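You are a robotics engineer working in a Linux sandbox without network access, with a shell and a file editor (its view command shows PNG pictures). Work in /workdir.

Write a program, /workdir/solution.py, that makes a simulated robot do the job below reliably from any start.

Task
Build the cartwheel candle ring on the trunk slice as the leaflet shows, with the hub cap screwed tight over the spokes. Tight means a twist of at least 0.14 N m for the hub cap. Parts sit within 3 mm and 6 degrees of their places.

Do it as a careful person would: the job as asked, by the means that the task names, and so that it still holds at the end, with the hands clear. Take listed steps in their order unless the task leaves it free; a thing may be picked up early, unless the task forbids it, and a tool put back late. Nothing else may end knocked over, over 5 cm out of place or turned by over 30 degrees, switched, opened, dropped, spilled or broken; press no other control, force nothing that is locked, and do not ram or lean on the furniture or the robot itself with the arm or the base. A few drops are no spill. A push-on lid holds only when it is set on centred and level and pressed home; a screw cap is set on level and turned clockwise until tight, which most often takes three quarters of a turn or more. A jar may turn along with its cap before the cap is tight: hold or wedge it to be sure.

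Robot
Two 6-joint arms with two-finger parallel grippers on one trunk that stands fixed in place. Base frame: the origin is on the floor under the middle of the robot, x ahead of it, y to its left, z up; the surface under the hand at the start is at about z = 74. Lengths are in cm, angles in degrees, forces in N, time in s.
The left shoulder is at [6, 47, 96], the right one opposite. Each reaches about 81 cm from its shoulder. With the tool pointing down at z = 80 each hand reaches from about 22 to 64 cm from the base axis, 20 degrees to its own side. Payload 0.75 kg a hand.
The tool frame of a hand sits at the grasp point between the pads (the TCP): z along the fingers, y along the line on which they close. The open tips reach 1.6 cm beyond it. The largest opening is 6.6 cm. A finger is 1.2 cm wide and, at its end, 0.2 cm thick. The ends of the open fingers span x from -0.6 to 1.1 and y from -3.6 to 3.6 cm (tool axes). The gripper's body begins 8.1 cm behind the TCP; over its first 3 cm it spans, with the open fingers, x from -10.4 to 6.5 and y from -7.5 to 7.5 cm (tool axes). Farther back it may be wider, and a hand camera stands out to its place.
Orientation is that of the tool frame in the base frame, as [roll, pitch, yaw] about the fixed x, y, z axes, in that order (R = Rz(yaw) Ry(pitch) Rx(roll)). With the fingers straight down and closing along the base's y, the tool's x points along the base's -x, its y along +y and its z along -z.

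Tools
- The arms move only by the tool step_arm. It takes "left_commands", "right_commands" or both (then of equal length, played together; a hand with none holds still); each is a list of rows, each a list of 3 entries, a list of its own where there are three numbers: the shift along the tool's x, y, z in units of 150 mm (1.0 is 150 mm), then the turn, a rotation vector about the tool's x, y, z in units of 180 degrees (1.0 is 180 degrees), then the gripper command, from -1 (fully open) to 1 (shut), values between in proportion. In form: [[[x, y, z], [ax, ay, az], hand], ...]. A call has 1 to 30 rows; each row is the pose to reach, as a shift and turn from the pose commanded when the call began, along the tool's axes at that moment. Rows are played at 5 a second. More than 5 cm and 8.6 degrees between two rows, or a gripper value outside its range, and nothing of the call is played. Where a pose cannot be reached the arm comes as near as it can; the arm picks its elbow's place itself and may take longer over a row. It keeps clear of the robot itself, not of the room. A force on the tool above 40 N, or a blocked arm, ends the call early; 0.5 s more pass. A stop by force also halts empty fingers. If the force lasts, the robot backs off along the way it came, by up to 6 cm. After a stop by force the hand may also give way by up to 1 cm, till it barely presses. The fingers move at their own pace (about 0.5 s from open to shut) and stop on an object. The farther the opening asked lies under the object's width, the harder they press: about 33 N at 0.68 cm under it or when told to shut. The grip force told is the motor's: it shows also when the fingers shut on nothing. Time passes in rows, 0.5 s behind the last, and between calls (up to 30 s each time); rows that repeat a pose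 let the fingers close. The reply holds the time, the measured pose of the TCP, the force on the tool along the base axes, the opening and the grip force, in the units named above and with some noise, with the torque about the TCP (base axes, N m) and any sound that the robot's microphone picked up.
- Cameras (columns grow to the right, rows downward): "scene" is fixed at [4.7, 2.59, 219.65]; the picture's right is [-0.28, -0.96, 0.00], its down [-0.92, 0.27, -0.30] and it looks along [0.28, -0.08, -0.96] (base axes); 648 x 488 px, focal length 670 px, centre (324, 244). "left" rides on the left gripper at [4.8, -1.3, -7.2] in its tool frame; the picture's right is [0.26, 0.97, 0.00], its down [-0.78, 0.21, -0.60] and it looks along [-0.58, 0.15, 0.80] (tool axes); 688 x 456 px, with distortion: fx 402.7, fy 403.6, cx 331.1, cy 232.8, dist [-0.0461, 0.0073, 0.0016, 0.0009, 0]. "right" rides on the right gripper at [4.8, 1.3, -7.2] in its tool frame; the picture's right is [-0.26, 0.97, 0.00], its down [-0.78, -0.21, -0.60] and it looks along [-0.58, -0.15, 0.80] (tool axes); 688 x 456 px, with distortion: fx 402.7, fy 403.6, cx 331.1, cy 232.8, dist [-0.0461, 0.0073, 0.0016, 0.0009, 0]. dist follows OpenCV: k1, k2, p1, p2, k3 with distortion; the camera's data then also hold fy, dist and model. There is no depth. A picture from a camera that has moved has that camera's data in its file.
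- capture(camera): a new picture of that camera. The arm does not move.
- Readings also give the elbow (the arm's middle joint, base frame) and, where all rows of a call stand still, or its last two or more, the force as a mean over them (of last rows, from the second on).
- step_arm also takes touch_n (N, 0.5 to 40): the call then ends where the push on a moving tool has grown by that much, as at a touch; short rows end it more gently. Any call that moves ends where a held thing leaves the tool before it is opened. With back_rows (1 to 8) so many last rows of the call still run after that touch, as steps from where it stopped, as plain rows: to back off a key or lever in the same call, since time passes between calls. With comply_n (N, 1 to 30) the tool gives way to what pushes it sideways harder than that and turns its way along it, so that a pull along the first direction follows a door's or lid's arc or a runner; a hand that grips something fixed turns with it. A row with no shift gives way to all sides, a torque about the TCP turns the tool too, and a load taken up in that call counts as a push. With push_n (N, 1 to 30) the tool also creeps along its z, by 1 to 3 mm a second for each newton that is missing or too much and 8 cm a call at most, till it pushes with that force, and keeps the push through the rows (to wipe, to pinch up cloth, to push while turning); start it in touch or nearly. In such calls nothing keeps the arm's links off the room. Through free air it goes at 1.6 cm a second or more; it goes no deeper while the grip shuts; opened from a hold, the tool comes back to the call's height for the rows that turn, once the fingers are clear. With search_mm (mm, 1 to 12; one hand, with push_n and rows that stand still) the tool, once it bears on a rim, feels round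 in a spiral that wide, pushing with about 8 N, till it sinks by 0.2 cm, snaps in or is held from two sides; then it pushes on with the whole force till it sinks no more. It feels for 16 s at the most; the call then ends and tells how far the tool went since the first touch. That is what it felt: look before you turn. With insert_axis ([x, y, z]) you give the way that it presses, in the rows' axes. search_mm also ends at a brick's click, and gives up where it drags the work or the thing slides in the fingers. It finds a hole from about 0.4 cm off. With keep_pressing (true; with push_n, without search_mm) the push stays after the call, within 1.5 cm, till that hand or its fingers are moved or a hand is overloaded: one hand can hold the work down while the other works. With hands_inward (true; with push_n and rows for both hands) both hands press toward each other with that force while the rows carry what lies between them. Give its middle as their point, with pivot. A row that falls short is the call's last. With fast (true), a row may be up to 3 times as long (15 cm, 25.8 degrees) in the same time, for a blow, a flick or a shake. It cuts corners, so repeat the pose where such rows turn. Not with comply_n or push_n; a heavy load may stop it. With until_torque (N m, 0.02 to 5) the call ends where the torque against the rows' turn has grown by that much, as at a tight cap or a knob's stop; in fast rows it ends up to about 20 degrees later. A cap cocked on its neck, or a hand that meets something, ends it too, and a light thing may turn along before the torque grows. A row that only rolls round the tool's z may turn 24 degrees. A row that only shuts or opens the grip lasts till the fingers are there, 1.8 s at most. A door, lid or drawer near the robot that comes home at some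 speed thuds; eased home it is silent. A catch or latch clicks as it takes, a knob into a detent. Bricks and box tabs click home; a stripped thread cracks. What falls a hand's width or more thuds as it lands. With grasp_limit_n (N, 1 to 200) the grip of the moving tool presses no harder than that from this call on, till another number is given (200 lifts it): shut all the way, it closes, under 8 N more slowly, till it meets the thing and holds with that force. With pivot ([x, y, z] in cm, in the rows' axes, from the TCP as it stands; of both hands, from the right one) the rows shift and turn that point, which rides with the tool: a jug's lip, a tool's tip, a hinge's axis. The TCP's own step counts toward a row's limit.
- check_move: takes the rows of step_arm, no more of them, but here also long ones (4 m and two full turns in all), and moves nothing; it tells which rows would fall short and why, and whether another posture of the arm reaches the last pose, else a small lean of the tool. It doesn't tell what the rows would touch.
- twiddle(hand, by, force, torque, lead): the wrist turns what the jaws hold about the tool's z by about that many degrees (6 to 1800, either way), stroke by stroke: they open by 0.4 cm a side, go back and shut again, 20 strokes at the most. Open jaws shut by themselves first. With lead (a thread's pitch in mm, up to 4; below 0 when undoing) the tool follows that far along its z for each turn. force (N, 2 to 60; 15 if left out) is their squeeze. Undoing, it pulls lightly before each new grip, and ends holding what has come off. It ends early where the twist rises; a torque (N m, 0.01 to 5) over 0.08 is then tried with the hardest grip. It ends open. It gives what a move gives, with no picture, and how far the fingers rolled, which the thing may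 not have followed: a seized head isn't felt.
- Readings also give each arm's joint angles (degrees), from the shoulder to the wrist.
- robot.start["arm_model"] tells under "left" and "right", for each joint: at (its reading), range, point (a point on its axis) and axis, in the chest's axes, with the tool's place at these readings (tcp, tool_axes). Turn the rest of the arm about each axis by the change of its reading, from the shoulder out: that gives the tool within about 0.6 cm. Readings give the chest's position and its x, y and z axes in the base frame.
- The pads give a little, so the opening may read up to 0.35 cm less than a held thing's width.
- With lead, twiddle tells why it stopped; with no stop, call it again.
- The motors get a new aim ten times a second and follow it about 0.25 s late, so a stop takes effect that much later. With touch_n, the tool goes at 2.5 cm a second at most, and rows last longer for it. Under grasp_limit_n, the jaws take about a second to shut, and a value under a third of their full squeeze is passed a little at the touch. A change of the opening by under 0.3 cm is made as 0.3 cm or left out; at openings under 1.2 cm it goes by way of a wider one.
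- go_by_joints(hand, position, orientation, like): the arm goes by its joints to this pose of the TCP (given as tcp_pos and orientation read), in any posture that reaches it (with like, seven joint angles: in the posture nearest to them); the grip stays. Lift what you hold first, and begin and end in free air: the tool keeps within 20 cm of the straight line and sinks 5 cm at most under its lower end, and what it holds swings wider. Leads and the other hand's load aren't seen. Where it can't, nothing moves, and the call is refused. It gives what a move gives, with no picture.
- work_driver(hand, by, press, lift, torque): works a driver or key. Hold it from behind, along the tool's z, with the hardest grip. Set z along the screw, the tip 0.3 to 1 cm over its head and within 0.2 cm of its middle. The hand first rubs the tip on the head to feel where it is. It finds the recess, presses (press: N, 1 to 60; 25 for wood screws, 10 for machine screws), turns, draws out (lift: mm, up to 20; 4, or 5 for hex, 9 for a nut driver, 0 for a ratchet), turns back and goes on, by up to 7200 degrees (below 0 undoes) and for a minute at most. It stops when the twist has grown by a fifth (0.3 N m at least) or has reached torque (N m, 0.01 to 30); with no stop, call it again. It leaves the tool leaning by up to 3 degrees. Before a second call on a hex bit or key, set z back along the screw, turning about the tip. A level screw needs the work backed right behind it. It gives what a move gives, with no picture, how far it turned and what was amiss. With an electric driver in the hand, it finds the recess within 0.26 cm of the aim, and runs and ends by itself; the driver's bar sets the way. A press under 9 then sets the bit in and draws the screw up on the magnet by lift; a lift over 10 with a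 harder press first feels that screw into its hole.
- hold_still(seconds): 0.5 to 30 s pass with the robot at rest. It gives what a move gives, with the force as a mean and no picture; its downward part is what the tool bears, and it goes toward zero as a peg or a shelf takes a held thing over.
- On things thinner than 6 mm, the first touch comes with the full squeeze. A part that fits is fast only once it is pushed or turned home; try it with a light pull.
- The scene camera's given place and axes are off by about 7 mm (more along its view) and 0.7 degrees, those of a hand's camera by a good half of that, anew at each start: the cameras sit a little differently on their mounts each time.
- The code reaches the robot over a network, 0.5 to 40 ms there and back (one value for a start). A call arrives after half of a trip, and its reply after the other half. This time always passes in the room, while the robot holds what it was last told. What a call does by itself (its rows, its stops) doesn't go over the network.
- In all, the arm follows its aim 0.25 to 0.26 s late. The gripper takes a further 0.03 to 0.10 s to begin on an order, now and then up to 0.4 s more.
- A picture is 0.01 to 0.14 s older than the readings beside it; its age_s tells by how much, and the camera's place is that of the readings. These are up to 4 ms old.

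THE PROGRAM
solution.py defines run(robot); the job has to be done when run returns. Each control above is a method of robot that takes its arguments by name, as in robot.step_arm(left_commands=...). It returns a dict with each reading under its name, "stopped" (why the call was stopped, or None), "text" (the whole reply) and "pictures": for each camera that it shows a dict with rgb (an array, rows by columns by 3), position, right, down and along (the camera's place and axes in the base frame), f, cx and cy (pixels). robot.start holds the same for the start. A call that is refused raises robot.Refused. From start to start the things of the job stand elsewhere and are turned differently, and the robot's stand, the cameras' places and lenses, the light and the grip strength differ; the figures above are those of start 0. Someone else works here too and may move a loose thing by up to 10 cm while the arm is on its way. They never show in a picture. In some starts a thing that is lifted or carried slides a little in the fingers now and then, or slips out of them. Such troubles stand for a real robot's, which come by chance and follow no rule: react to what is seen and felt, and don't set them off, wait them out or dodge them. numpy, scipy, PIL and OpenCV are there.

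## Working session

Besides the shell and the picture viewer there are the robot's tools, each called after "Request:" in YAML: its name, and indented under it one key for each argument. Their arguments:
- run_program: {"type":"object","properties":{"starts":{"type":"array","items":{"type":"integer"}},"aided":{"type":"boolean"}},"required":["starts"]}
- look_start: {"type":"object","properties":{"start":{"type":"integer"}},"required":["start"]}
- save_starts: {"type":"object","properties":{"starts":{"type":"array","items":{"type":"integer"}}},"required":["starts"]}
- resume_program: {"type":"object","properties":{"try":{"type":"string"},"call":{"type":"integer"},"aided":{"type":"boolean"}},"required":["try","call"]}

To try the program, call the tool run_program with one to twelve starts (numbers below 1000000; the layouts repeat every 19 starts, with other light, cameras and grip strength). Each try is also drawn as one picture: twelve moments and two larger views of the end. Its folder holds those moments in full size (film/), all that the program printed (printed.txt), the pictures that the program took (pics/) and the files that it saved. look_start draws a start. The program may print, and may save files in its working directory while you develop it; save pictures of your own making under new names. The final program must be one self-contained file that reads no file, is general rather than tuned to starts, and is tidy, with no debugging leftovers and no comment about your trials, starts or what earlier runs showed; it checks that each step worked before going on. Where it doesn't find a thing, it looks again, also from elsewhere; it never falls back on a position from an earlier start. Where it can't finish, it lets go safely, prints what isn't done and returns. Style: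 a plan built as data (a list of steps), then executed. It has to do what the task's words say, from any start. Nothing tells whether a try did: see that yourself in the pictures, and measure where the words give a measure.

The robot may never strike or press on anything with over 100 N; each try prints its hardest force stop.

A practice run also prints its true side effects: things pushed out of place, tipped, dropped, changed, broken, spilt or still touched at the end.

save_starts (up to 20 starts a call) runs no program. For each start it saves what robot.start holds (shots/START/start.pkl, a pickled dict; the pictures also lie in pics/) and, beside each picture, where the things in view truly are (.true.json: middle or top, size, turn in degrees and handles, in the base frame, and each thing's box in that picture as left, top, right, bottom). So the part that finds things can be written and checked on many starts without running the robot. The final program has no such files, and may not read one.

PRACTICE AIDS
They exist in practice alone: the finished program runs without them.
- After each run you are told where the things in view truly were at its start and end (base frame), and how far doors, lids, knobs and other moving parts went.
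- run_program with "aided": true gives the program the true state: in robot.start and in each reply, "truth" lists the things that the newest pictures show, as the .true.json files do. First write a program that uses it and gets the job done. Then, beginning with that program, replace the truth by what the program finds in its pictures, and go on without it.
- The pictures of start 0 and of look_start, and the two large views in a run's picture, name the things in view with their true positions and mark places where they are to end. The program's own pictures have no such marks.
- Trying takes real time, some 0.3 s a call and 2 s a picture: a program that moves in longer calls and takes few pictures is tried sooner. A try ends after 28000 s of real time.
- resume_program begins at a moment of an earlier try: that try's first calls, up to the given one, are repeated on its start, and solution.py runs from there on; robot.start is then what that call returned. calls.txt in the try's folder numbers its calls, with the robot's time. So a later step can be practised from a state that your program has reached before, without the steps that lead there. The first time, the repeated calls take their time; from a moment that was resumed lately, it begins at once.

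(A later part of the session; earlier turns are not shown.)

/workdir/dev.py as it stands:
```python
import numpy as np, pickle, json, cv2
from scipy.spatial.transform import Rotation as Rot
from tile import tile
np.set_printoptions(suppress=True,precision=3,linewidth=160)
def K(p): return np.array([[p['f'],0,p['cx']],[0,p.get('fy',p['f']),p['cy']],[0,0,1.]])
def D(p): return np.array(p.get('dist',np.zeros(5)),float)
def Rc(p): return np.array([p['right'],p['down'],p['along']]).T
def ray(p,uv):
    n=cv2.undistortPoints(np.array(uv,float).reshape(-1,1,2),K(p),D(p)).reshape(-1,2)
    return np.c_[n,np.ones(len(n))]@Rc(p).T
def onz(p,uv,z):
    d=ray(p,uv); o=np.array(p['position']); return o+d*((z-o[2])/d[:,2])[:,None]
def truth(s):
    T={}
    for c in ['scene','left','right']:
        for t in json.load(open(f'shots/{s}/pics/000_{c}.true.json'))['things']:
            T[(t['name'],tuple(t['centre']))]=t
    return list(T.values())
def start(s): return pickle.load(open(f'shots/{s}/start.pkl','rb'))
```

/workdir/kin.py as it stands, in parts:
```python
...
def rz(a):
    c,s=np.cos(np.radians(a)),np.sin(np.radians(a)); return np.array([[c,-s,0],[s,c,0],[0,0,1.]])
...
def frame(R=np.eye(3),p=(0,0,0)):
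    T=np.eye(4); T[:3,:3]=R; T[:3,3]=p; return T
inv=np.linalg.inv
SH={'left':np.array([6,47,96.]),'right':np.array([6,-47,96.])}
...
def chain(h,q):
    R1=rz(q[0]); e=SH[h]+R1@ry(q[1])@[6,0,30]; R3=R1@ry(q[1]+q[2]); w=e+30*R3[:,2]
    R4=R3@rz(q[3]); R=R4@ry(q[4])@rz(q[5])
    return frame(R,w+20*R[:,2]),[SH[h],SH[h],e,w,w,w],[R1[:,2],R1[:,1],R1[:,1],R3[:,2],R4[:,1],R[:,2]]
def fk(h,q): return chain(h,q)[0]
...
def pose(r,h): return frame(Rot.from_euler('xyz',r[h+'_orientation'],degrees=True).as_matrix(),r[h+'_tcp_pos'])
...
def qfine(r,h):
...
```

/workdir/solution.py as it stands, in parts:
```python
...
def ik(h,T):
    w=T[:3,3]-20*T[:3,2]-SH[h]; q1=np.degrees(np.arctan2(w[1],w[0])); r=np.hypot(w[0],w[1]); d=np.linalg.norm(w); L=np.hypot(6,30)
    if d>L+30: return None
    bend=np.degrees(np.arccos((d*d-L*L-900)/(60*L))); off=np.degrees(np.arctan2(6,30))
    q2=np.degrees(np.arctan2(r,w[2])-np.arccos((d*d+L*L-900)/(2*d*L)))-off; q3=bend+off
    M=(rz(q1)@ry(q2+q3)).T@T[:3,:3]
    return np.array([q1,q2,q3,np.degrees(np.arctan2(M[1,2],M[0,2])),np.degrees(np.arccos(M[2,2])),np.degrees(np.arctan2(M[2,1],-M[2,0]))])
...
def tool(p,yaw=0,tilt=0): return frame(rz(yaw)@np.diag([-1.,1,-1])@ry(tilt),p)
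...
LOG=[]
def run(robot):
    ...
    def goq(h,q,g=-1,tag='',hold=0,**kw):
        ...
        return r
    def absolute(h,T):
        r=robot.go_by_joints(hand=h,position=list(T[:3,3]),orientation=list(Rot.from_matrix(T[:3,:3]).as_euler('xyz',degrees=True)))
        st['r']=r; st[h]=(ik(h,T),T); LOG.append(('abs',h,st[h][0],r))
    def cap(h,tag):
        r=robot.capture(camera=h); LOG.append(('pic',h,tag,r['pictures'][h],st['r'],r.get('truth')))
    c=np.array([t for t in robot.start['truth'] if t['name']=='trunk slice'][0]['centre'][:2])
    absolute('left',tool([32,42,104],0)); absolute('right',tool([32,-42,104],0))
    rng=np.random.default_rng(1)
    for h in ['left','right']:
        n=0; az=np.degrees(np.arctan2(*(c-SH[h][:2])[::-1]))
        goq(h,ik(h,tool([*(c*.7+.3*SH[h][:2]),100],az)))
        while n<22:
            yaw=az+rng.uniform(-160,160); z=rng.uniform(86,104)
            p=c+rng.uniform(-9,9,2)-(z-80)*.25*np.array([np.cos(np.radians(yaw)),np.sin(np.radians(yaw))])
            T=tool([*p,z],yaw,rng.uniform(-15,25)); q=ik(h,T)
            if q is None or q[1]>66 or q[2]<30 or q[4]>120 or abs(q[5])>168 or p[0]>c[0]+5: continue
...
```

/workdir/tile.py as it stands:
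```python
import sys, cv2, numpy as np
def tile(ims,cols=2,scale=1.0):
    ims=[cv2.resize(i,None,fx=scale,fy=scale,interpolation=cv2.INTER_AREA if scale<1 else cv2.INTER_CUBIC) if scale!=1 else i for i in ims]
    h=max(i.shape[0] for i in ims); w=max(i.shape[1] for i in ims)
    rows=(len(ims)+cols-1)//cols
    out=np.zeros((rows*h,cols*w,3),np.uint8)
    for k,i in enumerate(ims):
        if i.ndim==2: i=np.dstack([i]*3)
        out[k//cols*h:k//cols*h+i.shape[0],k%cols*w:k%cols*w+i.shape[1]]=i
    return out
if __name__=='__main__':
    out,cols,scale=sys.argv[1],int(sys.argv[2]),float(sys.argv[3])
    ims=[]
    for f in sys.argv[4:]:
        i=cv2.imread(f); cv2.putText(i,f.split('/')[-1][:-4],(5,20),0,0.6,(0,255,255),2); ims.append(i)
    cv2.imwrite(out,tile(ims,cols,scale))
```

```bash
cd /workdir; cat > vis0.py <<'EOF'
# first version of the edge fitter, with free geometry, for measuring the parts
import numpy as np, cv2
from kin import *
from scipy import ndimage
def move(T,P): return P@T[:3,:3].T+T[:3,3]
def twist(x): return frame(Rot.from_rotvec(x[3:]).as_matrix(),x[:3])
def untwist(T): return np.r_[T[:3,3],Rot.from_matrix(T[:3,:3]).as_rotvec()]
def adjoint(T):
    R,p=T[:3,:3],T[:3,3]; A=np.zeros((6,6)); A[:3,:3]=A[3:,3:]=R; A[:3,3:]=np.cross(p,R.T).T; return A
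class View:
    def __init__(s,p):
        s.rgb=p['rgb']; s.f=np.array([p['f'],p.get('fy',p['f'])]); s.c=np.array([p['cx'],p['cy']]); s.dist=np.array(p.get('dist',np.zeros(5)),float)
        U,_,V=np.linalg.svd(np.array([p['right'],p['down'],p['along']]).T); s.read=frame(U@V,p['position'])
        im=cv2.GaussianBlur(s.rgb.astype(np.float32),(0,0),0.8)
        s.gx=cv2.Sobel(im,-1,1,0,scale=1/8); s.gy=cv2.Sobel(im,-1,0,1,scale=1/8)
        s.level=cv2.GaussianBlur(im.mean(2),(0,0),4)+0.15*np.percentile(im[::4,::4],90)
        s.h,s.w=im.shape[:2]
    def project(s,P):
        x,y=(P[...,:2]/np.maximum(P[...,2:],0.3)).T; r=np.minimum(x*x+y*y,3); k1,k2,p1,p2,k3=s.dist
        g=1+r*(k1+r*(k2+r*k3))
        return np.stack([x*g+2*p1*x*y+p2*(r+2*x*x),y*g+p1*(r+2*y*y)+2*p2*x*y]).T*s.f+s.c
def arc(r,z,a0,a1,n,c=(0,0),kind=0):
    a=np.radians(a0+(a1-a0)*(np.arange(n)+.5)/n); sg=np.sign(a1-a0)
    return np.c_[c[0]+r*np.cos(a),c[1]+r*np.sin(a),np.full(n,z),-sg*np.sin(a),sg*np.cos(a),np.zeros(n),np.full(n,kind)]
def line(p,q,n,kind=0,trim=.08):
    p,q=np.array(p,float),np.array(q,float); t=trim+(1-2*trim)*(np.arange(n)+.5)/n
    return np.c_[p+t[:,None]*(q-p),np.tile((q-p)/np.linalg.norm(q-p),(n,1)),np.full(n,kind)]
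def turned(E,a):
    R=rz(a); return np.c_[E[:,:3]@R.T,E[:,3:6]@R.T,E[:,6]]
def flanks(c,r,z0,z1,n,eye,kind=0):
    d=eye[:2]-c; a=np.arctan2(d[1],d[0]); b=np.arccos(min(r/max(np.linalg.norm(d),1e-6),1))
    p,q=[c+r*np.array([np.cos(t),np.sin(t)]) for t in (a+b,a-b)]
    return np.vstack([line([*p,z0],[*p,z1],n,kind),line([*q,z1],[*q,z0],n,kind)])
def hull_mask(v,Tct,w,margin=5):
    m=np.zeros((v.h,v.w),np.uint8)
    for sd in(1,-1):
        for part in FINGER:
            P=move(Tct,part*[1,sd,1]+[0,sd*w/2,0]); 
            P=np.vstack([P+(np.roll(P,k,0)-P)*t for k in range(1,len(P)) for t in(0,.25,.5)]); P=P[P[:,2]>.8]
            cv2.fillConvexPoly(m,cv2.convexHull(np.clip(v.project(P),-3000,3000).astype(np.int32)),1)
    return cv2.dilate(m,np.ones((2*margin+1,)*2,np.uint8))>0
FINGER=[np.array([[.75,0,1.65],[-.25,0,1.65],[.75,.15,1.65],[-.25,.15,1.65],[1.6,0,-4],[1.6,2.2,-4],[-2.2,0,-7],[-2.2,2.5,-7],[1.8,0,-7],[1.8,2.5,-7]]),
        np.array([[2+.9*np.cos(a),y,-5+.9*np.sin(a)] for a in np.arange(8)*np.pi/4 for y in(.3,2.4)])]
STEPS=np.cumsum(np.linspace(.05,.5,32))
def visible(P,eye,solids):
    d=eye-P; L=np.linalg.norm(d,axis=1,keepdims=True); Q=P[:,None]+(d/L)[:,None]*np.minimum(STEPS,L)[...,None]
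    ok=np.ones(len(P),bool)
    for f in solids: ok&=~f(Q).any(1)
    return ok
def linearise(v,T,E):
    P=move(T,E[:,:3]); uv=v.project(P); t=v.project(P+.02*E[:,3:6]@T[:3,:3].T)-uv; ln=np.linalg.norm(t,axis=1)+1e-9
    n=np.c_[-t[:,1],t[:,0]]/ln[:,None]
    G=np.stack([((v.project(P+.02*T[:3,k])-uv)*n).sum(1)/.02 for k in range(3)],1)
    return uv,n,np.c_[G,np.cross(E[:,:3],G)],ln/.02*P[:,2]/v.f[0]
def profile(v,uv,n,kind,r):
    k=np.arange(-r,r+1); X=(uv[:,:1]+n[:,:1]*k).astype(np.float32); Y=(uv[:,1:]+n[:,1:]*k).astype(np.float32)
    gx,gy,lv=[cv2.remap(i,X,Y,cv2.INTER_LINEAR) for i in(v.gx,v.gy,v.level)]
    gn=gx*n[:,0,None,None]+gy*n[:,1,None,None]; gt=gx*n[:,1,None,None]-gy*n[:,0,None,None]
    a=np.linalg.norm(gn,axis=2); s=gn.sum(2); kd=kind[:,None]
    ok=(kd==0)|((kd==1)&(s<0))|((kd==2)&(s>0))|((kd==3)&(gn[...,1]>gn[...,0]))
    R=np.maximum(a-1.5*np.linalg.norm(gt,axis=2),0)*ok/np.maximum(lv,1)
    return a,R**2/(R**2+.1**2)
def match(v,uv,n,kind,r):
    a,R=profile(v,uv,n,kind,r+1); k=np.arange(-r,r+1)
    peak=(a[:,1:-1]>=a[:,:-2])&(a[:,1:-1]>a[:,2:]); S=R[:,1:-1]*peak*np.exp(-.5*(k/r)**2)
    j=S.argmax(1); i=np.arange(len(j)); l,m,h=a[i,j],a[i,j+1],a[i,j+2]
    return k[j]+np.clip(.5*(l-h)/np.minimum(l-2*m+h,-1e-6),-.5,.5),R[i,j+1]*peak[i,j]
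def usable(v,T,E,solids,mask):
    uv,n,J,fore=linearise(v,T,E); ok=(uv>4).all(1)&(uv<[v.w-5,v.h-5]).all(1)&(fore>.25)&(move(T,E[:,:3])[:,2]>2)
    u=uv[ok].astype(int); ok[ok]=~mask[u[:,1],u[:,0]]
    ok[ok]=visible(E[ok,:3],inv(T)[:3,3],solids); return ok
def fit(v,edges,solids,T0,cov,mask,coarse=2):
    T=T0; Li=inv(cov); rng=np.random.default_rng(0)
    for it in range(coarse):
        E=edges(inv(T)[:3,3]); E=E[usable(v,T,E,solids,mask)]; uv,n,J,_=linearise(v,T,E)
        C=cov/(1 if it==0 else 6); r=int(np.clip(3*np.sqrt(np.einsum('ij,jk,ik->i',J,C,J).max()),4,70))
        R=np.pad(profile(v,uv,n,E[:,6],r)[1],((0,0),(1,1))); mu=np.zeros(6); base=untwist(inv(T0)@T); i=np.arange(len(E))
        for k in range(6):
            sp=np.sqrt(np.einsum('ij,jk,ik->i',J,C,J).mean()); b=max(sp*.2,.7)
            Rb=ndimage.gaussian_filter1d(ndimage.maximum_filter1d(R,2*int(b)+1,axis=1),b,axis=1)
            X=mu+rng.standard_normal((1200,6))@np.linalg.cholesky(C).T
            sc=Rb[i,np.clip(np.rint(X@J.T).astype(int)+r+1,0,2*r+2)].sum(1)-np.einsum('ij,jk,ik->i',X+base,Li,X+base)
            top=X[np.argsort(-sc)[:40]]; mu=top[:10].mean(0); C=np.cov(top.T)+.08*C
        T=T@twist(mu)
    for r in(6,4,3,2,2):
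        E=edges(inv(T)[:3,3]); ok=usable(v,T,E,solids,mask); E=E[ok]; uv,n,J,_=linearise(v,T,E); d,w=match(v,uv,n,E[:,6],r)
        x=np.zeros(6); base=untwist(inv(T0)@T)
        for k in range(6):
            W=w/(1+((d-J@x)/(.3*r))**2)**2; H=J.T@(J*W[:,None])+Li; x=np.linalg.solve(H,J.T@(W*d)-Li@base)
        T=T@twist(x)
    return T,dict(ok=ok,uv=uv,n=n,d=d,w=W,H=H,score=W.mean(),res=d-J@x)
def draw(v,info,s=1):
    im=cv2.resize((255*(v.rgb[:,:,::-1]/255.)**.7).astype(np.uint8),None,fx=s,fy=s,interpolation=cv2.INTER_CUBIC)
    for u,w in zip(info['uv'],info['w']): cv2.circle(im,tuple(np.rint((u+.5)*s-.5).astype(int)),1,(0,255,0) if w>.3 else (0,0,255),-1)
    return im
EOF
cat > geo_slice.py <<'EOF'
from dev import *; from vis0 import *
names='R Rh Hh Ws Ri Hf Rp Ap rp Hp Hq rq rs Hs'.split()
g0=np.array([15,3.3,2.2,1.4,1.6,1.0,11.8,12,.35,1.0,1.5,.18,.4,4.0])
def slice_edges(g,eye):
    R,Rh,Hh,Ws,Ri,Hf,Rp,Ap,rp,Hp,Hq,rq,rs,Hs=g; w=Ws/2; a=np.degrees(np.arcsin(w/Rh)); x=np.sqrt(Rh*Rh-w*w)
    one=np.vstack([arc(Rh,Hh,a+3,57-a,5),line([x,-w,Hh],[Ri,-w,Hh],5),line([Ri,-w,Hh],[Ri,w,Hh],4),line([Ri,w,Hh],[x,w,Hh],5),arc(Rh,0,0,60,4,kind=2),
                   line([Ri,-w,Hf],[Ri,w,Hf],2),line([x,-w,Hf],[Ri,-w,Hf],2),line([x,w,Hf],[Ri,w,Hf],2)])
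    E=[arc(R,0,0,360,120,kind=1)]+[turned(one,60*k) for k in range(6)]
    for k in range(3):
        for s in(-1,1):
            t=np.radians(30+120*k+s*Ap); c=Rp*np.array([np.cos(t),np.sin(t)])
            E+=[arc(rp,0,0,360,8,c,kind=2),flanks(c,rp,0.1,.9,3,eye,2),arc(rq,Hq,0,360,6,c)]
    E+=[arc(rs,Hs,0,360,8),flanks(np.zeros(2),rs,Hh+.2,Hs-.2,3,eye)]
    return np.vstack(E)
def slice_solid(g):
    R,Rh,Hh,Ws,Ri,Hf,Rp,Ap,rp,Hp,Hq,rq,rs,Hs=g
    def f(Q):
        r=np.hypot(Q[...,0],Q[...,1]); a=np.degrees(np.arctan2(Q[...,1],Q[...,0])); z=Q[...,2]; b=np.radians((a+30)%60-30)
        slot=(np.abs(r*np.sin(b))<Ws/2+.01)&(r*np.cos(b)>Ri-.01)&(z>Hf-.01)
        c=np.radians(np.abs((a+30)%120-60)-Ap); d=np.hypot(r*np.cos(c)-Rp,r*np.sin(c))
        return ((r<Rh-.01)&(z<Hh-.01)&~slot)|((r<rs-.02)&(z<Hs-.01))|((d<np.interp(z,[Hp,Hq],[rp,rq])-.015)&(z<Hq-.01))
    return f
def views():
    out=[]
    for s in(0,2,7):
        t=[t for t in truth(s) if t['name']=='trunk slice'][0]; S=frame(rz(t['yaw']),[*t['centre'][:2],77])
        for e in pickle.load(open(f'runs/004_start{s}/log.pkl','rb')):
            if e[0]=='pic' and e[2]=='view': out.append(dict(s=s,h=e[1],p=e[3],r=e[4],S=S))
    return out
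if __name__=='__main__':
    import time
    V=views(); g=g0.copy()
    for d in V:
        v=View(d['p']); d['T']=inv(v.read)@d['S']; d['mask']=hull_mask(v,inv(v.read)@pose(d['r'],d['h']),6.6,12)
    for it in range(4):
        Hs=np.diag(1/np.array([.002]+[.3]*6+[2]+[.3]*6)**2); bs=Hs@(g0-g); t0=time.time()
        for d in V:
            v=View(d['p']); A=adjoint(inv(d['T'])); k=1 if it==0 else .3
            cov=A@np.diag((k*np.array([.8]*3+[.03]*3))**2)@A.T
            d['T'],I=fit(v,lambda eye:slice_edges(g,eye),[slice_solid(g)],d['T'],cov,d['mask'],2 if it==0 else 1); d['I']=I
            eye=inv(d['T'])[:3,3]; E=slice_edges(g,eye)[I['ok']]; uv,n,J,_=linearise(v,d['T'],E)
            G=np.stack([((v.project(move(d['T'],slice_edges(g+1e-3*e,eye)[I['ok'],:3]))-uv)*n).sum(1)/1e-3 for e in np.eye(len(g))],1)
            dd,w=match(v,uv,n,E[:,6],4 if it<2 else 2); W=w/(1+(dd/(3 if it<2 else 1))**2)**2
            if I['score']<.3: continue
            M=np.diag(W)-(J*W[:,None])@inv(J.T@(J*W[:,None])+inv(cov))@(J*W[:,None]).T
            Hs+=G.T@M@G; bs+=G.T@M@dd
        g=g+np.linalg.solve(Hs,bs); print(it,' '.join('%s=%.3f'%x for x in zip(names,g)),np.percentile([d['I']['score'] for d in V],[0,10,50,90]),time.time()-t0)
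    pickle.dump((g,V),open('tmp/geo_slice.pkl','wb'))
    cv2.imwrite('tmp/a.png',tile([draw(View(V[i]['p']),V[i]['I']) for i in(5,24,49,77)],2))
EOF
python3 geo_slice.py
```

```text
0 R=15.000 Rh=3.376 Hh=2.248 Ws=1.292 Ri=1.652 Hf=1.065 Rp=11.825 Ap=12.001 rp=0.385 Hp=1.000 Hq=1.596 rq=0.160 rs=0.370 Hs=3.846 [0.212 0.313 0.364 0.413] 10.90689730644226
1 R=15.000 Rh=3.383 Hh=2.247 Ws=1.285 Ri=1.655 Hf=1.044 Rp=11.828 Ap=12.000 rp=0.388 Hp=1.000 Hq=1.668 rq=0.156 rs=0.341 Hs=3.718 [0.44  0.522 0.6   0.644] 8.184316396713257
2 R=15.000 Rh=3.384 Hh=2.250 Ws=1.282 Ri=1.657 Hf=1.031 Rp=11.830 Ap=12.000 rp=0.389 Hp=1.000 Hq=1.701 rq=0.169 rs=0.322 Hs=3.689 [0.493 0.556 0.63  0.672] 8.24160099029541
3 R=15.000 Rh=3.384 Hh=2.250 Ws=1.282 Ri=1.658 Hf=1.027 Rp=11.831 Ap=12.000 rp=0.389 Hp=1.000 Hq=1.709 rq=0.173 rs=0.308 Hs=3.671 [0.502 0.567 0.645 0.685] 8.130789041519165
```

View /workdir/tmp/a.png

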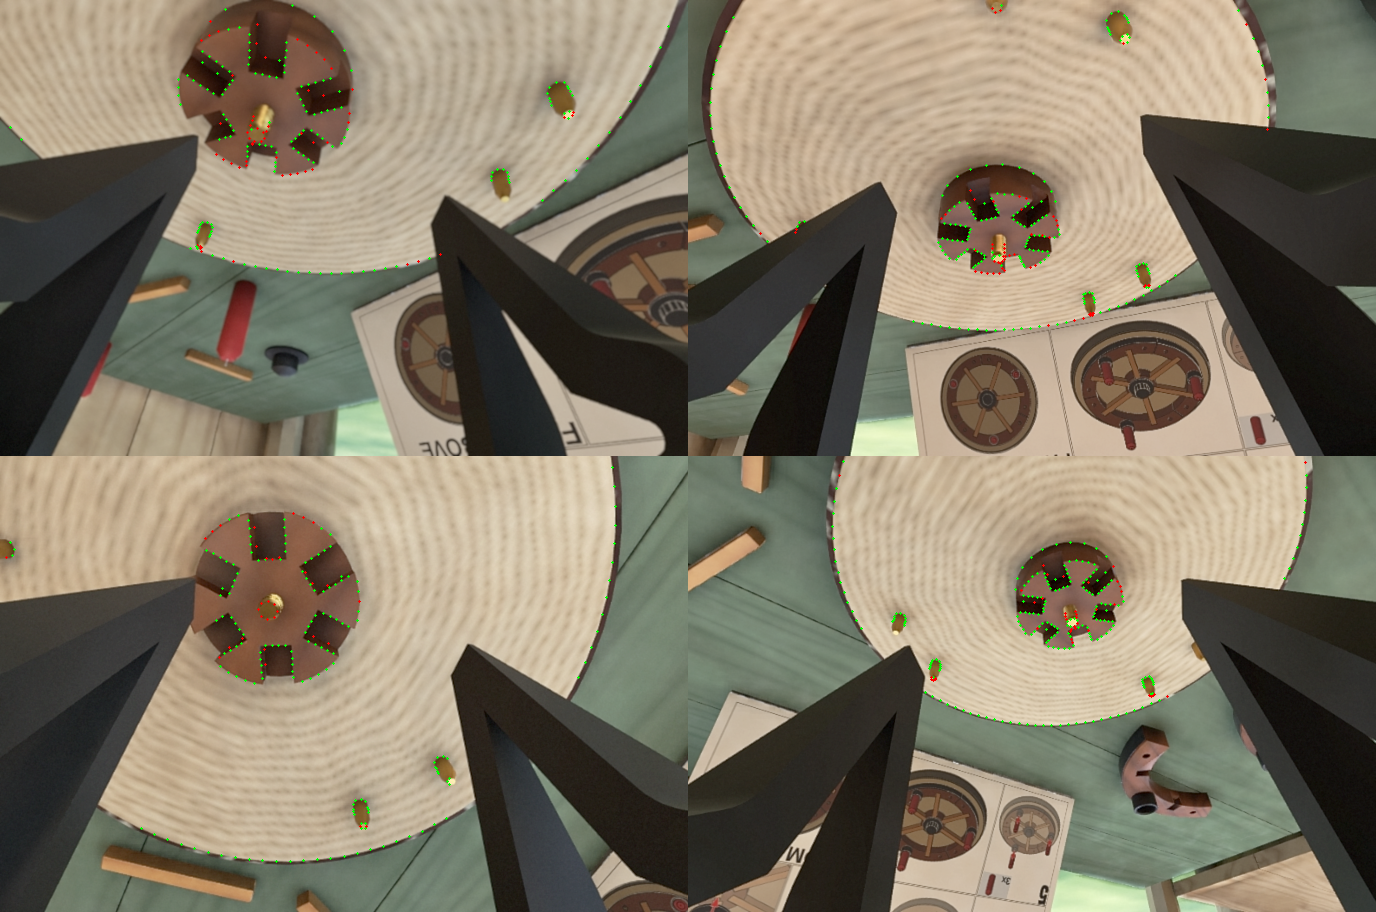

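```bash
cd /workdir; cat > err.py <<'EOF'
from dev import *; from vis0 import *
from scipy.optimize import least_squares
np.set_printoptions(precision=2)
g,V=pickle.load(open('tmp/geo_slice.pkl','rb'))
for d in V:
    d['read']=View(d['p']).read; d['q']=qfine(d['r'],d['h']); d['M']=inv(fk(d['h'],d['q']))@d['read']
for s in(0,2,7):
  for h in('left','right'):
    W=[d for d in V if d['s']==s and d['h']==h]
    print(s,h,'mount',np.mean([d['M'][:3,3] for d in W],0),np.std([d['M'][:3,3] for d in W],0), np.degrees(np.std([untwist(inv(W[0]['M'])@d['M'])[3:] for d in W],0)))
    if s==0:
      for d in W[:12]:
        C=d['S']@inv(d['T']); Tt=C@inv(d['M']); Tr=d['read']@inv(d['M']); R1=rz(d['q'][0])
        print(np.round(d['q']),'dp(arm)',R1.T@(Tt-Tr)[:3,3],'dR(arm)',R1.T@Rot.from_matrix(Tt[:3,:3]@Tr[:3,:3].T).as_rotvec(degrees=True))
def model(d,x,mode):
    h=d['h']; q=d['q'].copy(); T,P,A=chain(h,q)
    q=q+x[:6]
    if mode>=1:
        m=[(P[2]*.5+P[0]*.5,.8),(P[2]*.5+P[3]*.5,.9),(P[3]+9*T[:3,2],.9)]
        tau=np.array([sum(np.cross(p-P[j],[0,0,-9.81*k])@A[j]/100 for p,k in m[(0,0,1,2,2,2)[j]:]) for j in range(6)])
        q=q+x[16:22]*tau
    B=frame(Rot.from_rotvec([x[22],x[23],0],degrees=True).as_matrix(),SH[h])@frame(p=-SH[h]) if mode>=2 else np.eye(4)
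    return B@fk(h,q)@d['M']@twist(np.r_[x[6:9],np.radians(x[9:12])])
for mode in(0,1,2):
 for s in(0,2,7):
  for h in('left','right'):
    W=[d for d in V if d['s']==s and d['h']==h]
    def res(x):
        out=[]
        for d in W:
            S=d['S']@twist(np.r_[x[12:15],0,0,np.radians(x[15])]); C=S@inv(d['T']); Cm=model(d,x,mode)
            e=untwist(inv(Cm@inv(d['M']))@C@inv(d['M'])); out.append(np.r_[e[:3],np.degrees(e[3:])])
        return np.array(out)
    sig=np.r_[[3]*6,[.3]*3,[.5]*3,.05,.05,1,.5,[2]*6,1,1]
    x=least_squares(lambda x:np.r_[(res(x)/[.05,.05,.05,.2,.2,.2]).ravel(),x/sig],np.zeros(24)).x
    print(mode,s,h,'rms',res(x).std(0),'off',x[:6],'cam',x[6:12],'S',x[12:16],'k',x[16:22] if mode else '',x[22:] if mode>1 else '')
EOF
python3 err.py
```

```text
0 left mount [ 4.86 -1.3  -7.31] [0.03 0.04 0.02] [0.04 0.03 0.03]
[-55.  25.  62.   0.  91.  -5.] dp(arm) [-0.31 -0.54  0.35] dR(arm) [-2.02 -3.23  1.5 ]
[-51.  42.  38.  -6.  89.  27.] dp(arm) [-0.29 -0.03  0.48] dR(arm) [-2.15 -2.97  1.65]
[-62.  42.  39.   7.  97. -66.] dp(arm) [ 0.03 -1.35  0.35] dR(arm) [-1.92 -3.61  1.  ]
[-48.  34.  63.  -4.  82.  57.] dp(arm) [0.12 0.17 0.34] dR(arm) [-1.75 -3.    1.96]
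[-56.  54.  43.   5.  78. -36.] dp(arm) [-0.24 -1.02  0.4 ] dR(arm) [-2.12 -3.45  1.43]
[-50.  55.  39.  -3.  74.  16.] dp(arm) [-0.32 -0.21  0.44] dR(arm) [-2.12 -3.11  1.83]
[-55.  32.  52.   5.  86. -25.] dp(arm) [-0.39 -0.83  0.38] dR(arm) [-2.18 -3.46  1.05]
[-50.  37.  52.   0.  93.  12.] dp(arm) [-0.26 -0.31  0.36] dR(arm) [-1.91 -3.17  1.6 ]
[-56.  53.  36.   1.  84.  -6.] dp(arm) [-0.33 -0.6   0.44] dR(arm) [-2.12 -3.29  1.52]
[-54.  42.  67.  -5.  62.  27.] dp(arm) [-0.19 -0.07  0.46] dR(arm) [-1.87 -3.    2.24]
[-52.  35.  66.  -3.  70.  15.] dp(arm) [-0.31 -0.2   0.43] dR(arm) [-2.1  -3.08  1.99]
[-46.  47.  36.  -9.  95.  69.] dp(arm) [0.25 0.28 0.35] dR(arm) [-1.81 -2.84  1.88]
0 right mount [ 4.86  1.3  -7.27] [0.08 0.07 0.02] [0.03 0.05 0.03]
[  53.   30.   61.  -18.   74. -130.] dp(arm) [-0.19 -0.21 -0.19] dR(arm) [ 1.3  -0.03 -0.81]
[ 48.  47.  37.   2. 100.  41.] dp(arm) [ 0.27  0.03 -0.01] dR(arm) [ 1.27 -0.65 -0.76]
[ 63.  37.  71. -13.  68.  67.] dp(arm) [ 0.18  0.04 -0.13] dR(arm) [ 1.1  -0.64 -1.07]
[50. 15. 95. -0. 67.  3.] dp(arm) [-0.01  0.22 -0.11] dR(arm) [ 1.52 -0.64 -1.21]
[50. 27. 86. -6. 60. 34.] dp(arm) [ 0.05  0.11 -0.11] dR(arm) [ 1.23 -0.66 -1.21]
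[ 36.  28.  67.   5.  86. -88.] dp(arm) [-0.18 -0.07 -0.05] dR(arm) [ 1.56 -0.12 -1.  ]
[50. 23. 82. -1. 74. 22.] dp(arm) [ 0.1   0.18 -0.1 ] dR(arm) [ 1.35 -0.66 -1.18]
[49. 26. 93. -4. 55. 24.] dp(arm) [ 0.01  0.15 -0.11] dR(arm) [ 1.23 -0.63 -1.37]
[  48.   29.   71.   -6.   79. -103.] dp(arm) [-0.19 -0.08 -0.11] dR(arm) [ 1.43 -0.09 -1.01]
[  47.   36.   65.   -6.   75. -126.] dp(arm) [-0.15 -0.18 -0.11] dR(arm) [ 1.32 -0.06 -1.08]
[ 61.  52.  45. -21.  89. -78.] dp(arm) [-0.09 -0.05 -0.18] dR(arm) [ 1.49 -0.16 -0.9 ]
[ 43.  28.  59. -11.  97. -81.] dp(arm) [-0.2   0.01 -0.17] dR(arm) [ 1.57 -0.23 -0.7 ]
2 left mount [ 4.83 -1.3  -7.29] [0.03 0.02 0.02] [0.06 0.05 0.03]
2 right mount [ 4.85  1.25 -7.27] [0.05 0.07 0.02] [0.06 0.04 0.03]
7 left mount [ 4.87 -1.27 -7.31] [0.03 0.04 0.01] [0.03 0.03 0.03]
7 right mount [ 4.84  1.3  -7.28] [0.08 0.07 0.02] [0.03 0.03 0.03]
0 0 left rms [0.05 0.04 0.04 0.09 0.07 0.07] off [-0.08 -0.96  0.68 -1.62 -2.99 -1.46] cam [ 0.35 -0.03 -1.06  0.11 -0.08 -0.24] S [ 0.18 -0.25  0.99 -0.04] k  
0 0 right rms [0.02 0.02 0.02 0.04 0.03 0.02] off [-0.58 -0.29  0.44  1.26 -0.51  0.  ] cam [ 0.14  0.07 -0.26 -0.17  0.24  0.13] S [-0.03 -0.04  0.36  0.29] k  
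0 2 left rms [0.02 0.04 0.03 0.09 0.05 0.05] off [ 0.91  0.08 -0.26 -1.19  1.72  1.17] cam [ 0.07 -0.16  0.09 -0.39 -0.16 -0.08] S [ 0.13 -0.14  0.52  0.94] k  
0 2 right rms [0.02 0.04 0.03 0.08 0.04 0.05] off [ 1.02 -0.23 -0.09 -1.2  -1.33  0.62] cam [-0.66 -0.16 -0.05 -0.35 -0.03  0.18] S [-0.08 -0.13  0.72  0.75] k  
0 7 left rms [0.03 0.04 0.04 0.05 0.07 0.04] off [ 0.65 -0.08  0.72 -1.25 -0.54  0.15] cam [ 0.54 -0.09 -0.09 -0.25  0.24  0.02] S [-0.03  0.03  0.3  -0.27] k  
0 7 right rms [0.03 0.02 0.04 0.06 0.04 0.04] off [ 0.17 -0.3   0.03  0.49 -1.05 -1.39] cam [ 0.28 -0.13  0.27 -0.31  0.05 -0.03] S [0.12 0.24 0.61 0.08] k  
1 0 left rms [0.06 0.04 0.03 0.08 0.08 0.06] off [-0.08 -1.64  0.65 -1.62 -2.98 -1.49] cam [ 0.35 -0.02 -1.08  0.13 -0.07 -0.24] S [ 0.15 -0.22  1.06 -0.02] k [ 0.    0.06  0.05  0.09 -0.6   0.  ] 
1 0 right rms [0.01 0.02 0.01 0.04 0.03 0.02] off [-0.58 -0.15  0.64  1.27 -0.5   0.  ] cam [ 0.14  0.07 -0.25 -0.18  0.24  0.13] S [-0.02 -0.03  0.35  0.29] k [ 0.   -0.01 -0.06 -0.03  0.03  0.  ] 
1 2 left rms [0.03 0.04 0.03 0.1  0.05 0.05] off [ 0.91  0.32 -0.11 -1.19  1.71  1.17] cam [ 0.06 -0.12  0.03 -0.39 -0.16 -0.08] S [ 0.11 -0.11  0.56  0.94] k [ 0.   -0.02 -0.06 -0.44 -0.09  0.  ] 
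1 2 right rms [0.02 0.04 0.02 0.09 0.03 0.05] off [ 1.01 -0.75  0.38 -1.2  -1.27  0.6 ] cam [-0.66 -0.12 -0.09 -0.36 -0.03  0.19] S [-0.06 -0.09  0.86  0.76] k [-0.    0.04 -0.09 -0.12 -0.38  0.  ] 
1 7 left rms [0.03 0.03 0.04 0.05 0.07 0.04] off [ 0.65 -0.24  0.62 -1.26 -0.56  0.14] cam [ 0.54 -0.06 -0.13 -0.22  0.25  0.03] S [-0.04  0.03  0.36 -0.27] k [ 0.    0.01  0.03 -0.35 -0.03  0.  ] 
1 7 right rms [0.04 0.03 0.03 0.06 0.04 0.04] off [ 0.17 -1.08  0.6   0.49 -0.95 -1.37] cam [ 0.29 -0.12  0.26 -0.3   0.05 -0.05] S [0.09 0.18 0.78 0.07] k [-0.    0.06 -0.12  0.06 -0.17  0.  ] 
2 0 left rms [0.05 0.04 0.01 0.09 0.06 0.04] off [-0.13 -1.81  0.69 -1.37 -3.01 -1.37] cam [ 0.35 -0.01 -1.08  0.11 -0.05 -0.2 ] S [ 0.15 -0.21  1.05 -0.19] k [ 0.    0.07  0.05  0.07 -0.48  0.  ] [-0.15  0.3 ]
2 0 right rms [0.01 0.02 0.01 0.04 0.02 0.02] off [-0.55 -0.07  0.53  1.16 -0.51  0.  ] cam [ 0.14  0.06 -0.24 -0.17  0.23  0.12] S [-0.02 -0.03  0.33  0.33] k [ 0.   -0.01 -0.03  0.01  0.1  -0.  ] [0.16 0.01]
2 2 left rms [0.02 0.03 0.02 0.1  0.05 0.04] off [ 0.86  0.39 -0.25 -1.04  1.69  1.19] cam [ 0.07 -0.12  0.04 -0.4  -0.14 -0.06] S [ 0.11 -0.11  0.54  0.84] k [ 0.   -0.02 -0.02 -0.47 -0.1  -0.  ] [-0.17  0.1 ]
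2 2 right rms [0.02 0.03 0.02 0.08 0.04 0.05] off [ 1.05 -0.91  0.41 -1.35 -1.27  0.57] cam [-0.66 -0.12 -0.1  -0.36 -0.03  0.18] S [-0.06 -0.09  0.86  0.84] k [-0.    0.04 -0.1  -0.15 -0.43 -0.  ] [-0.04  0.21]
2 7 left rms [0.02 0.02 0.02 0.05 0.03 0.02] off [ 0.71  0.41  0.86 -1.56 -0.55  0.03] cam [ 0.54 -0.07 -0.12 -0.18  0.21 -0.01] S [-0.03  0.03  0.37 -0.1 ] k [ 0.    0.01 -0.04  0.07 -0.13  0.  ] [-0.27 -0.66]
2 7 right rms [0.03 0.03 0.01 0.05 0.05 0.03] off [ 0.23 -1.35  0.43  0.28 -0.95 -1.37] cam [ 0.29 -0.13  0.25 -0.31  0.05 -0.05] S [0.09 0.18 0.79 0.15] k [ 0.    0.06 -0.08 -0.05 -0.24 -0.  ] [-0.08  0.38]
```

```bash
cd /workdir
cat > err2.py <<'EOF'
from dev import *; from vis0 import *
from scipy.optimize import least_squares
np.set_printoptions(precision=3)
g,V=pickle.load(open('tmp/geo_slice.pkl','rb'))
for d in V:
    d['read']=View(d['p']).read; d['q']=qfine(d['r'],d['h']); d['M']=inv(fk(d['h'],d['q']))@d['read']
def model(d,x):
    h=d['h']
    return fk(h,d['q']+x[:6])@d['M']@twist(np.r_[x[6:9],np.radians(x[9:12])])
out={}
for s in(0,2,7):
  for h in('left','right'):
    W=[d for d in V if d['s']==s and d['h']==h]
    def res(x):
        out=[]
        for d in W:
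            S=d['S']@twist(np.r_[x[12:15]+[0,0,.5],0,0,np.radians(x[15])]); T=d['T'].copy(); T[:3,3]*=1+x[16]; C=S@inv(T); Cm=frame(p=x[17:20])@model(d,x)
            e=untwist(inv(Cm@inv(d['M']))@C@inv(d['M'])); out.append(np.r_[e[:3],np.degrees(e[3:])])
        return np.array(out)
    sig=np.r_[[3]*6,[.5]*3,[.5]*3,.03,.03,.01,.3,.05,[.3]*3]
    x=least_squares(lambda x:np.r_[(res(x)/[.03,.03,.03,.06,.06,.06]).ravel(),x/sig],np.zeros(20)).x
    print(s,h,'rms',res(x).std(0),'off',x[:6],'cam',x[6:12],'scale',x[16:17],'base',x[17:20])
    out[s,h]=x
pickle.dump(out,open('tmp/cal.pkl','wb'))
EOF
python3 err2.py; python3 -c "
from dev import *
L=pickle.load(open('runs/002_start0/log.pkl','rb'))
D={t:r['pictures'][c]['rgb'][:,:,::-1] for t,c,r,_ in L}
g=lambda a:(255*(a/255.)**.6).astype(np.uint8)
cv2.imwrite('tmp/a.png',tile([g(D['rim_a'][:230,260:688]),g(D['spoke'][:230,130:560]),g(D['candle'][:230,130:560]),g(D['cap2'][60:290,130:560])],2,1.7))
"
```

```text
0 left rms [0.025 0.028 0.035 0.037 0.031 0.066] off [ 0.027 -0.228  0.058 -1.663 -3.209 -1.336] cam [ 0.36  -0.154 -0.869  0.186 -0.096 -0.2  ] scale [0.] base [-0.431  0.452  0.111]
0 right rms [0.013 0.014 0.015 0.036 0.026 0.024] off [-0.687 -0.411  0.561  1.268 -0.49   0.04 ] cam [ 0.149  0.077 -0.236 -0.176  0.228  0.158] scale [-0.002] base [-0.003  0.159  0.058]
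2 left rms [0.02  0.027 0.028 0.069 0.043 0.049] off [ 0.373 -0.065 -0.078 -1.201  1.736  1.149] cam [ 0.071 -0.209  0.174 -0.414 -0.158 -0.097] scale [-0.002] base [ 0.561  0.076 -0.013]
2 right rms [0.013 0.032 0.021 0.079 0.032 0.046] off [ 0.665  0.05  -0.248 -1.193 -1.477  0.689] cam [-0.655 -0.175  0.022 -0.344  0.012  0.124] scale [-0.003] base [-0.451 -0.016 -0.054]
7 left rms [0.028 0.04  0.035 0.047 0.059 0.042] off [ 0.759 -0.213  0.822 -1.209 -0.496  0.056] cam [ 0.547 -0.067 -0.081 -0.262  0.16   0.069] scale [-0.003] base [-0.053 -0.169  0.048]
7 right rms [0.016 0.019 0.027 0.031 0.033 0.037] off [ 0.134 -0.006 -0.24   0.497 -1.136 -1.382] cam [ 0.283 -0.146  0.323 -0.309  0.047 -0.035] scale [-0.002] base [-0.281 -0.268  0.02 ]
```

View /workdir/tmp/a.png

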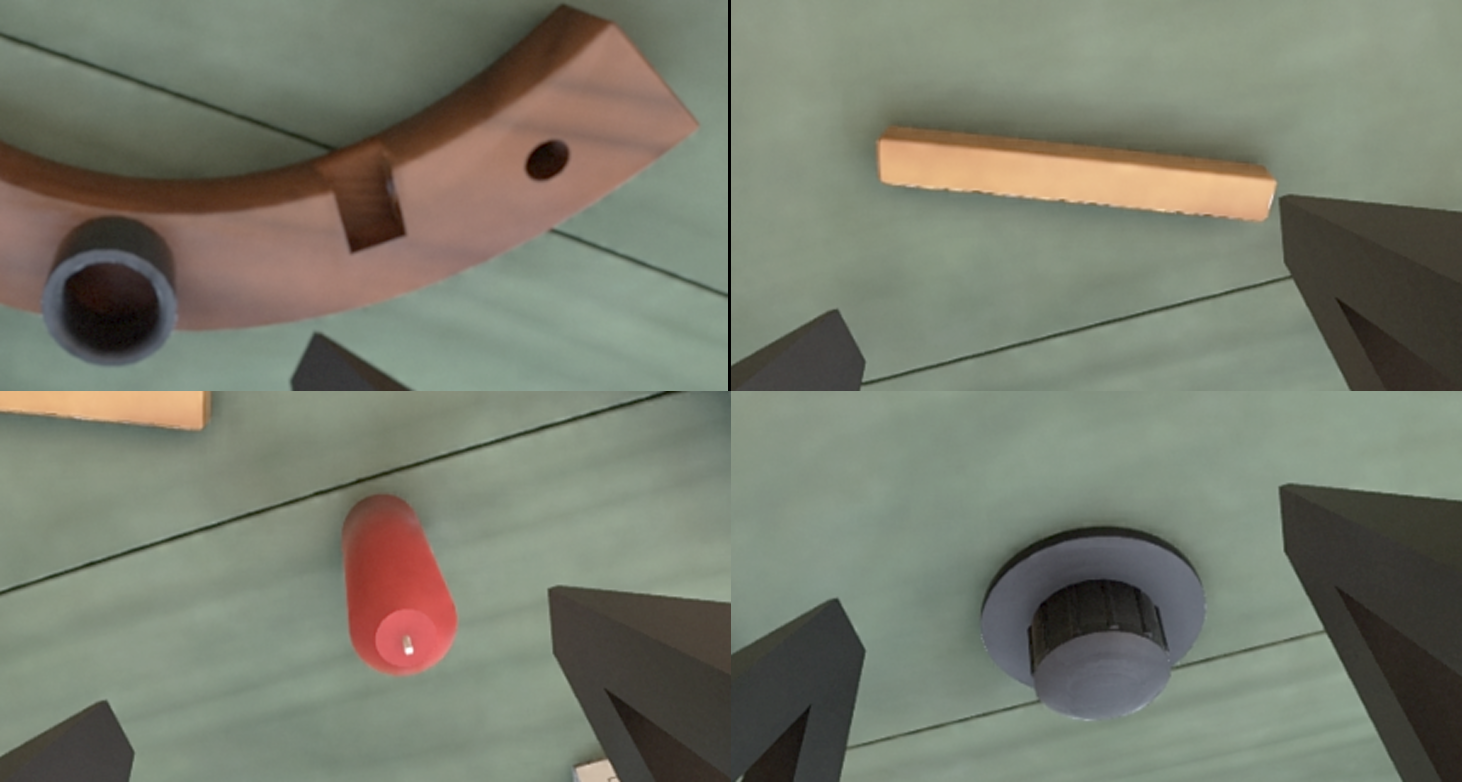

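```bash
cd /workdir; python3 - <<'EOF'
s=open('solution.py').read()
s=s[:s.index("    rng=np.random.default_rng(1)")]
s+='''
    def look(h,c,z,dist,yaw,tilt,tag):
        T=tool([0,0,0],yaw,tilt); eye=np.array([4.8,1.3*(1 if h=='right' else -1),-7.2]); aim=np.array([.3,0,1.6])-eye; aim/=np.linalg.norm(aim)
        T[:3,3]=np.array([*c,z])-T[:3,:3]@(eye+aim*dist); q=ik(h,T)
        if q is None or q[1]>67 or q[4]>123 or abs(q[5])>170: print('skip',tag,yaw,tilt); return
        up=T.copy(); up[2,3]=max(up[2,3],90)
        goq(h,ik(h,up)); goq(h,q-[0,1.1,.3,0,0,0],hold=2); cap(h,tag); goq(h,ik(h,up))
    for yaw,tilt,dist in [(0,0,17),(0,20,22),(-70,0,17),(70,0,17),(140,10,19),(-150,10,19),(0,-20,18),(-120,25,22)]:
        look('left',(40,25),76,dist,yaw,tilt,'rim')
    goq('left',ik('left',tool([32,42,104],0)))
    for yaw,tilt,dist in [(0,0,15),(70,15,15),(-100,0,15),(-20,-20,16),(150,20,15)]:
        look('right',(35.1,-36.8),75,dist,yaw,tilt,'spoke')
    for yaw,tilt,dist in [(0,0,18),(90,-20,18),(-90,-35,19),(150,20,18)]:
        look('right',(39.6,-50.1),78,dist,yaw,tilt,'candle')
    for yaw,tilt,dist in [(0,-10,14),(20,-25,15),(150,20,14),(-150,15,15)]:
        look('right',(67.6,-37.3),75,dist,yaw,tilt,'cap')
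    h='right'
    for z in [92,84,81.0]:
        q=ik(h,tool([*c,z],90)); goq(h,q-[0,1.1,0.3,0,0,0],hold=2,tag='drag')
    goq(h,st[h][0],g=1,hold=3,tag='drag'); cap(h,'drag')
    for k in range(1,9):
        goq(h,ik(h,tool([c[0]-k*1.2,c[1],81.4],90))-[0,1.1,0.3,0,0,0],g=1,hold=2,tag='drag')
    cap(h,'drag')
    goq(h,st[h][0],g=-1,hold=3)
    goq(h,ik(h,tool([c[0]-9,c[1],95],90)),hold=2)
    pickle.dump(LOG,open('log.pkl','wb'))
'''
open('solution.py','w').write(s)
EOF
```

```text
(no output)
```

Request:
run_program:
  starts: [0]
  aided: true

```text
start 0: the program ran to its end; ended at 170 s after 107 calls; force stops 0; side effects: none; picture: runs/005_start0/film.png
truly, at the start (base frame, cm): trunk slice middle [44.0, -5.4, 77.5], turned 1.0 degrees; rim piece middle [28.2, 26.9, 76.0], turned -4.0 degrees; red candle middle [50.1, -55.9, 77.6], turned -132.0 degrees; rim piece middle [39.5, 25.2, 76.0], turned 0.0 degrees; red candle middle [39.6, -50.1, 77.6], turned -131.0 degrees; rim piece middle [54.8, 24.3, 76.0], turned 11.0 degrees; red candle middle [55.0, -26.7, 77.6], turned -114.0 degrees; wheel spoke middle [25.6, -27.0, 74.6], turned -175.0 degrees; wheel spoke middle [42.2, -30.7, 74.6], turned 91.0 degrees; wheel spoke middle [35.1, -36.8, 74.6], turned -110.0 degrees; wheel spoke middle [48.6, -34.7, 74.6], turned -112.0 degrees; wheel spoke middle [27.2, -39.5, 74.6], turned 55.0 degrees; wheel spoke middle [63.7, -47.2, 74.6], turned -1.0 degrees; hub cap middle [67.6, -37.3, 75.3], turned 157.0 degrees
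truly, at the end (base frame, cm): trunk slice middle [38.5, -6.9, 77.5], turned 1.0 degrees; rim piece middle [28.2, 26.9, 76.0], turned -4.0 degrees; red candle middle [50.1, -55.9, 77.6], turned -132.0 degrees; rim piece middle [39.5, 25.2, 76.0], turned 0.0 degrees; red candle middle [39.6, -50.1, 77.6], turned -131.0 degrees; rim piece middle [54.8, 24.3, 76.0], turned 11.0 degrees; red candle middle [55.0, -26.7, 77.6], turned -114.0 degrees; wheel spoke middle [25.6, -27.0, 74.6], turned -175.0 degrees; wheel spoke middle [42.2, -30.7, 74.6], turned 91.0 degrees; wheel spoke middle [34.2, -29.2, 74.6], turned -109.0 degrees; wheel spoke middle [48.6, -34.7, 74.6], turned -112.0 degrees; wheel spoke middle [27.2, -39.5, 74.6], turned 55.0 degrees; wheel spoke middle [63.7, -47.2, 74.6], turned -1.0 degrees; hub cap middle [67.6, -37.3, 75.3], turned 157.0 degrees; leaflet middle [73.2, -0.8, 87.3], turned -88.0 degrees
OFF drag right [ 53.  41.  73.   0.  65. -37.] [-3.8  1.6 -0.3 -1.4 -0.5  0.3] None t: 163.2
left_tcp_pos: [31.91, 42.11, 103.6]
left_orientation: [179.7, -0.8, 179.9]
left_contact_force: [0.7, 0.3, -0.7]
left_mean force: [0.34, 0.18, 0.07]
left_torque: [0.01, 0.04, 0.02]
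left_grippe
OFF drag right [ 55.  40.  75.   0.  64. -35.] [-4.1  1.8 -0.5 -1.4 -0.5  0.4] None t: 164.4
left_tcp_pos: [31.91, 42.12, 103.6]
left_orientation: [179.7, -0.8, 179.9]
left_contact_force: [0.6, -0.4, 0.1]
left_mean force: [-0.01, 0.4, -0.25]
left_torque: [-0.02, -0.01, -0.03]
left_gr
OFF drag right [ 56.  39.  78.   0.  62. -34.] [-4.2  1.7 -0.4 -1.4  0.3  0.5] stopped in row 3 (right hand): the held thing left the tool; the commanded pose is now the measured one t: 165.9
left_tcp_pos: [31.91, 42.12, 103.6]
left_orientation: [179.7, -0.8, 179.9]
left_contact_force: [-0.6, -0.1, -0.3]
left_mean force: [0.0, 0.05, 0.03]
left_torque: [-0.04, -0.01, 0.0]
left_grip
OFF  right [ 56.  39.  78.   0.  62. -34.] [-4.2  1.7 -0.4 -1.5  0.5  0.5] None t: 168.5
left_tcp_pos: [31.91, 42.12, 103.6]
left_orientation: [179.7, -0.8, 179.9]
left_contact_force: [0.3, 0.6, -0.6]
left_mean force: [0.24, 0.04, 0.08]
left_torque: [0.0, 0.01, -0.02]
left_grippe
OFF  right [ 55.  32.  65.   0.  84. -35.] [-3.8  2.7  0.1 -1.3  0.1  0.5] None t: 170.3
left_tcp_pos: [31.91, 42.12, 103.6]
left_orientation: [179.7, -0.8, 179.9]
left_contact_force: [0.5, -0.9, 0.3]
left_mean force: [0.41, -0.13, -0.38]
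left_torque: [-0.01, 0.01, -0.02]
left_gr
```

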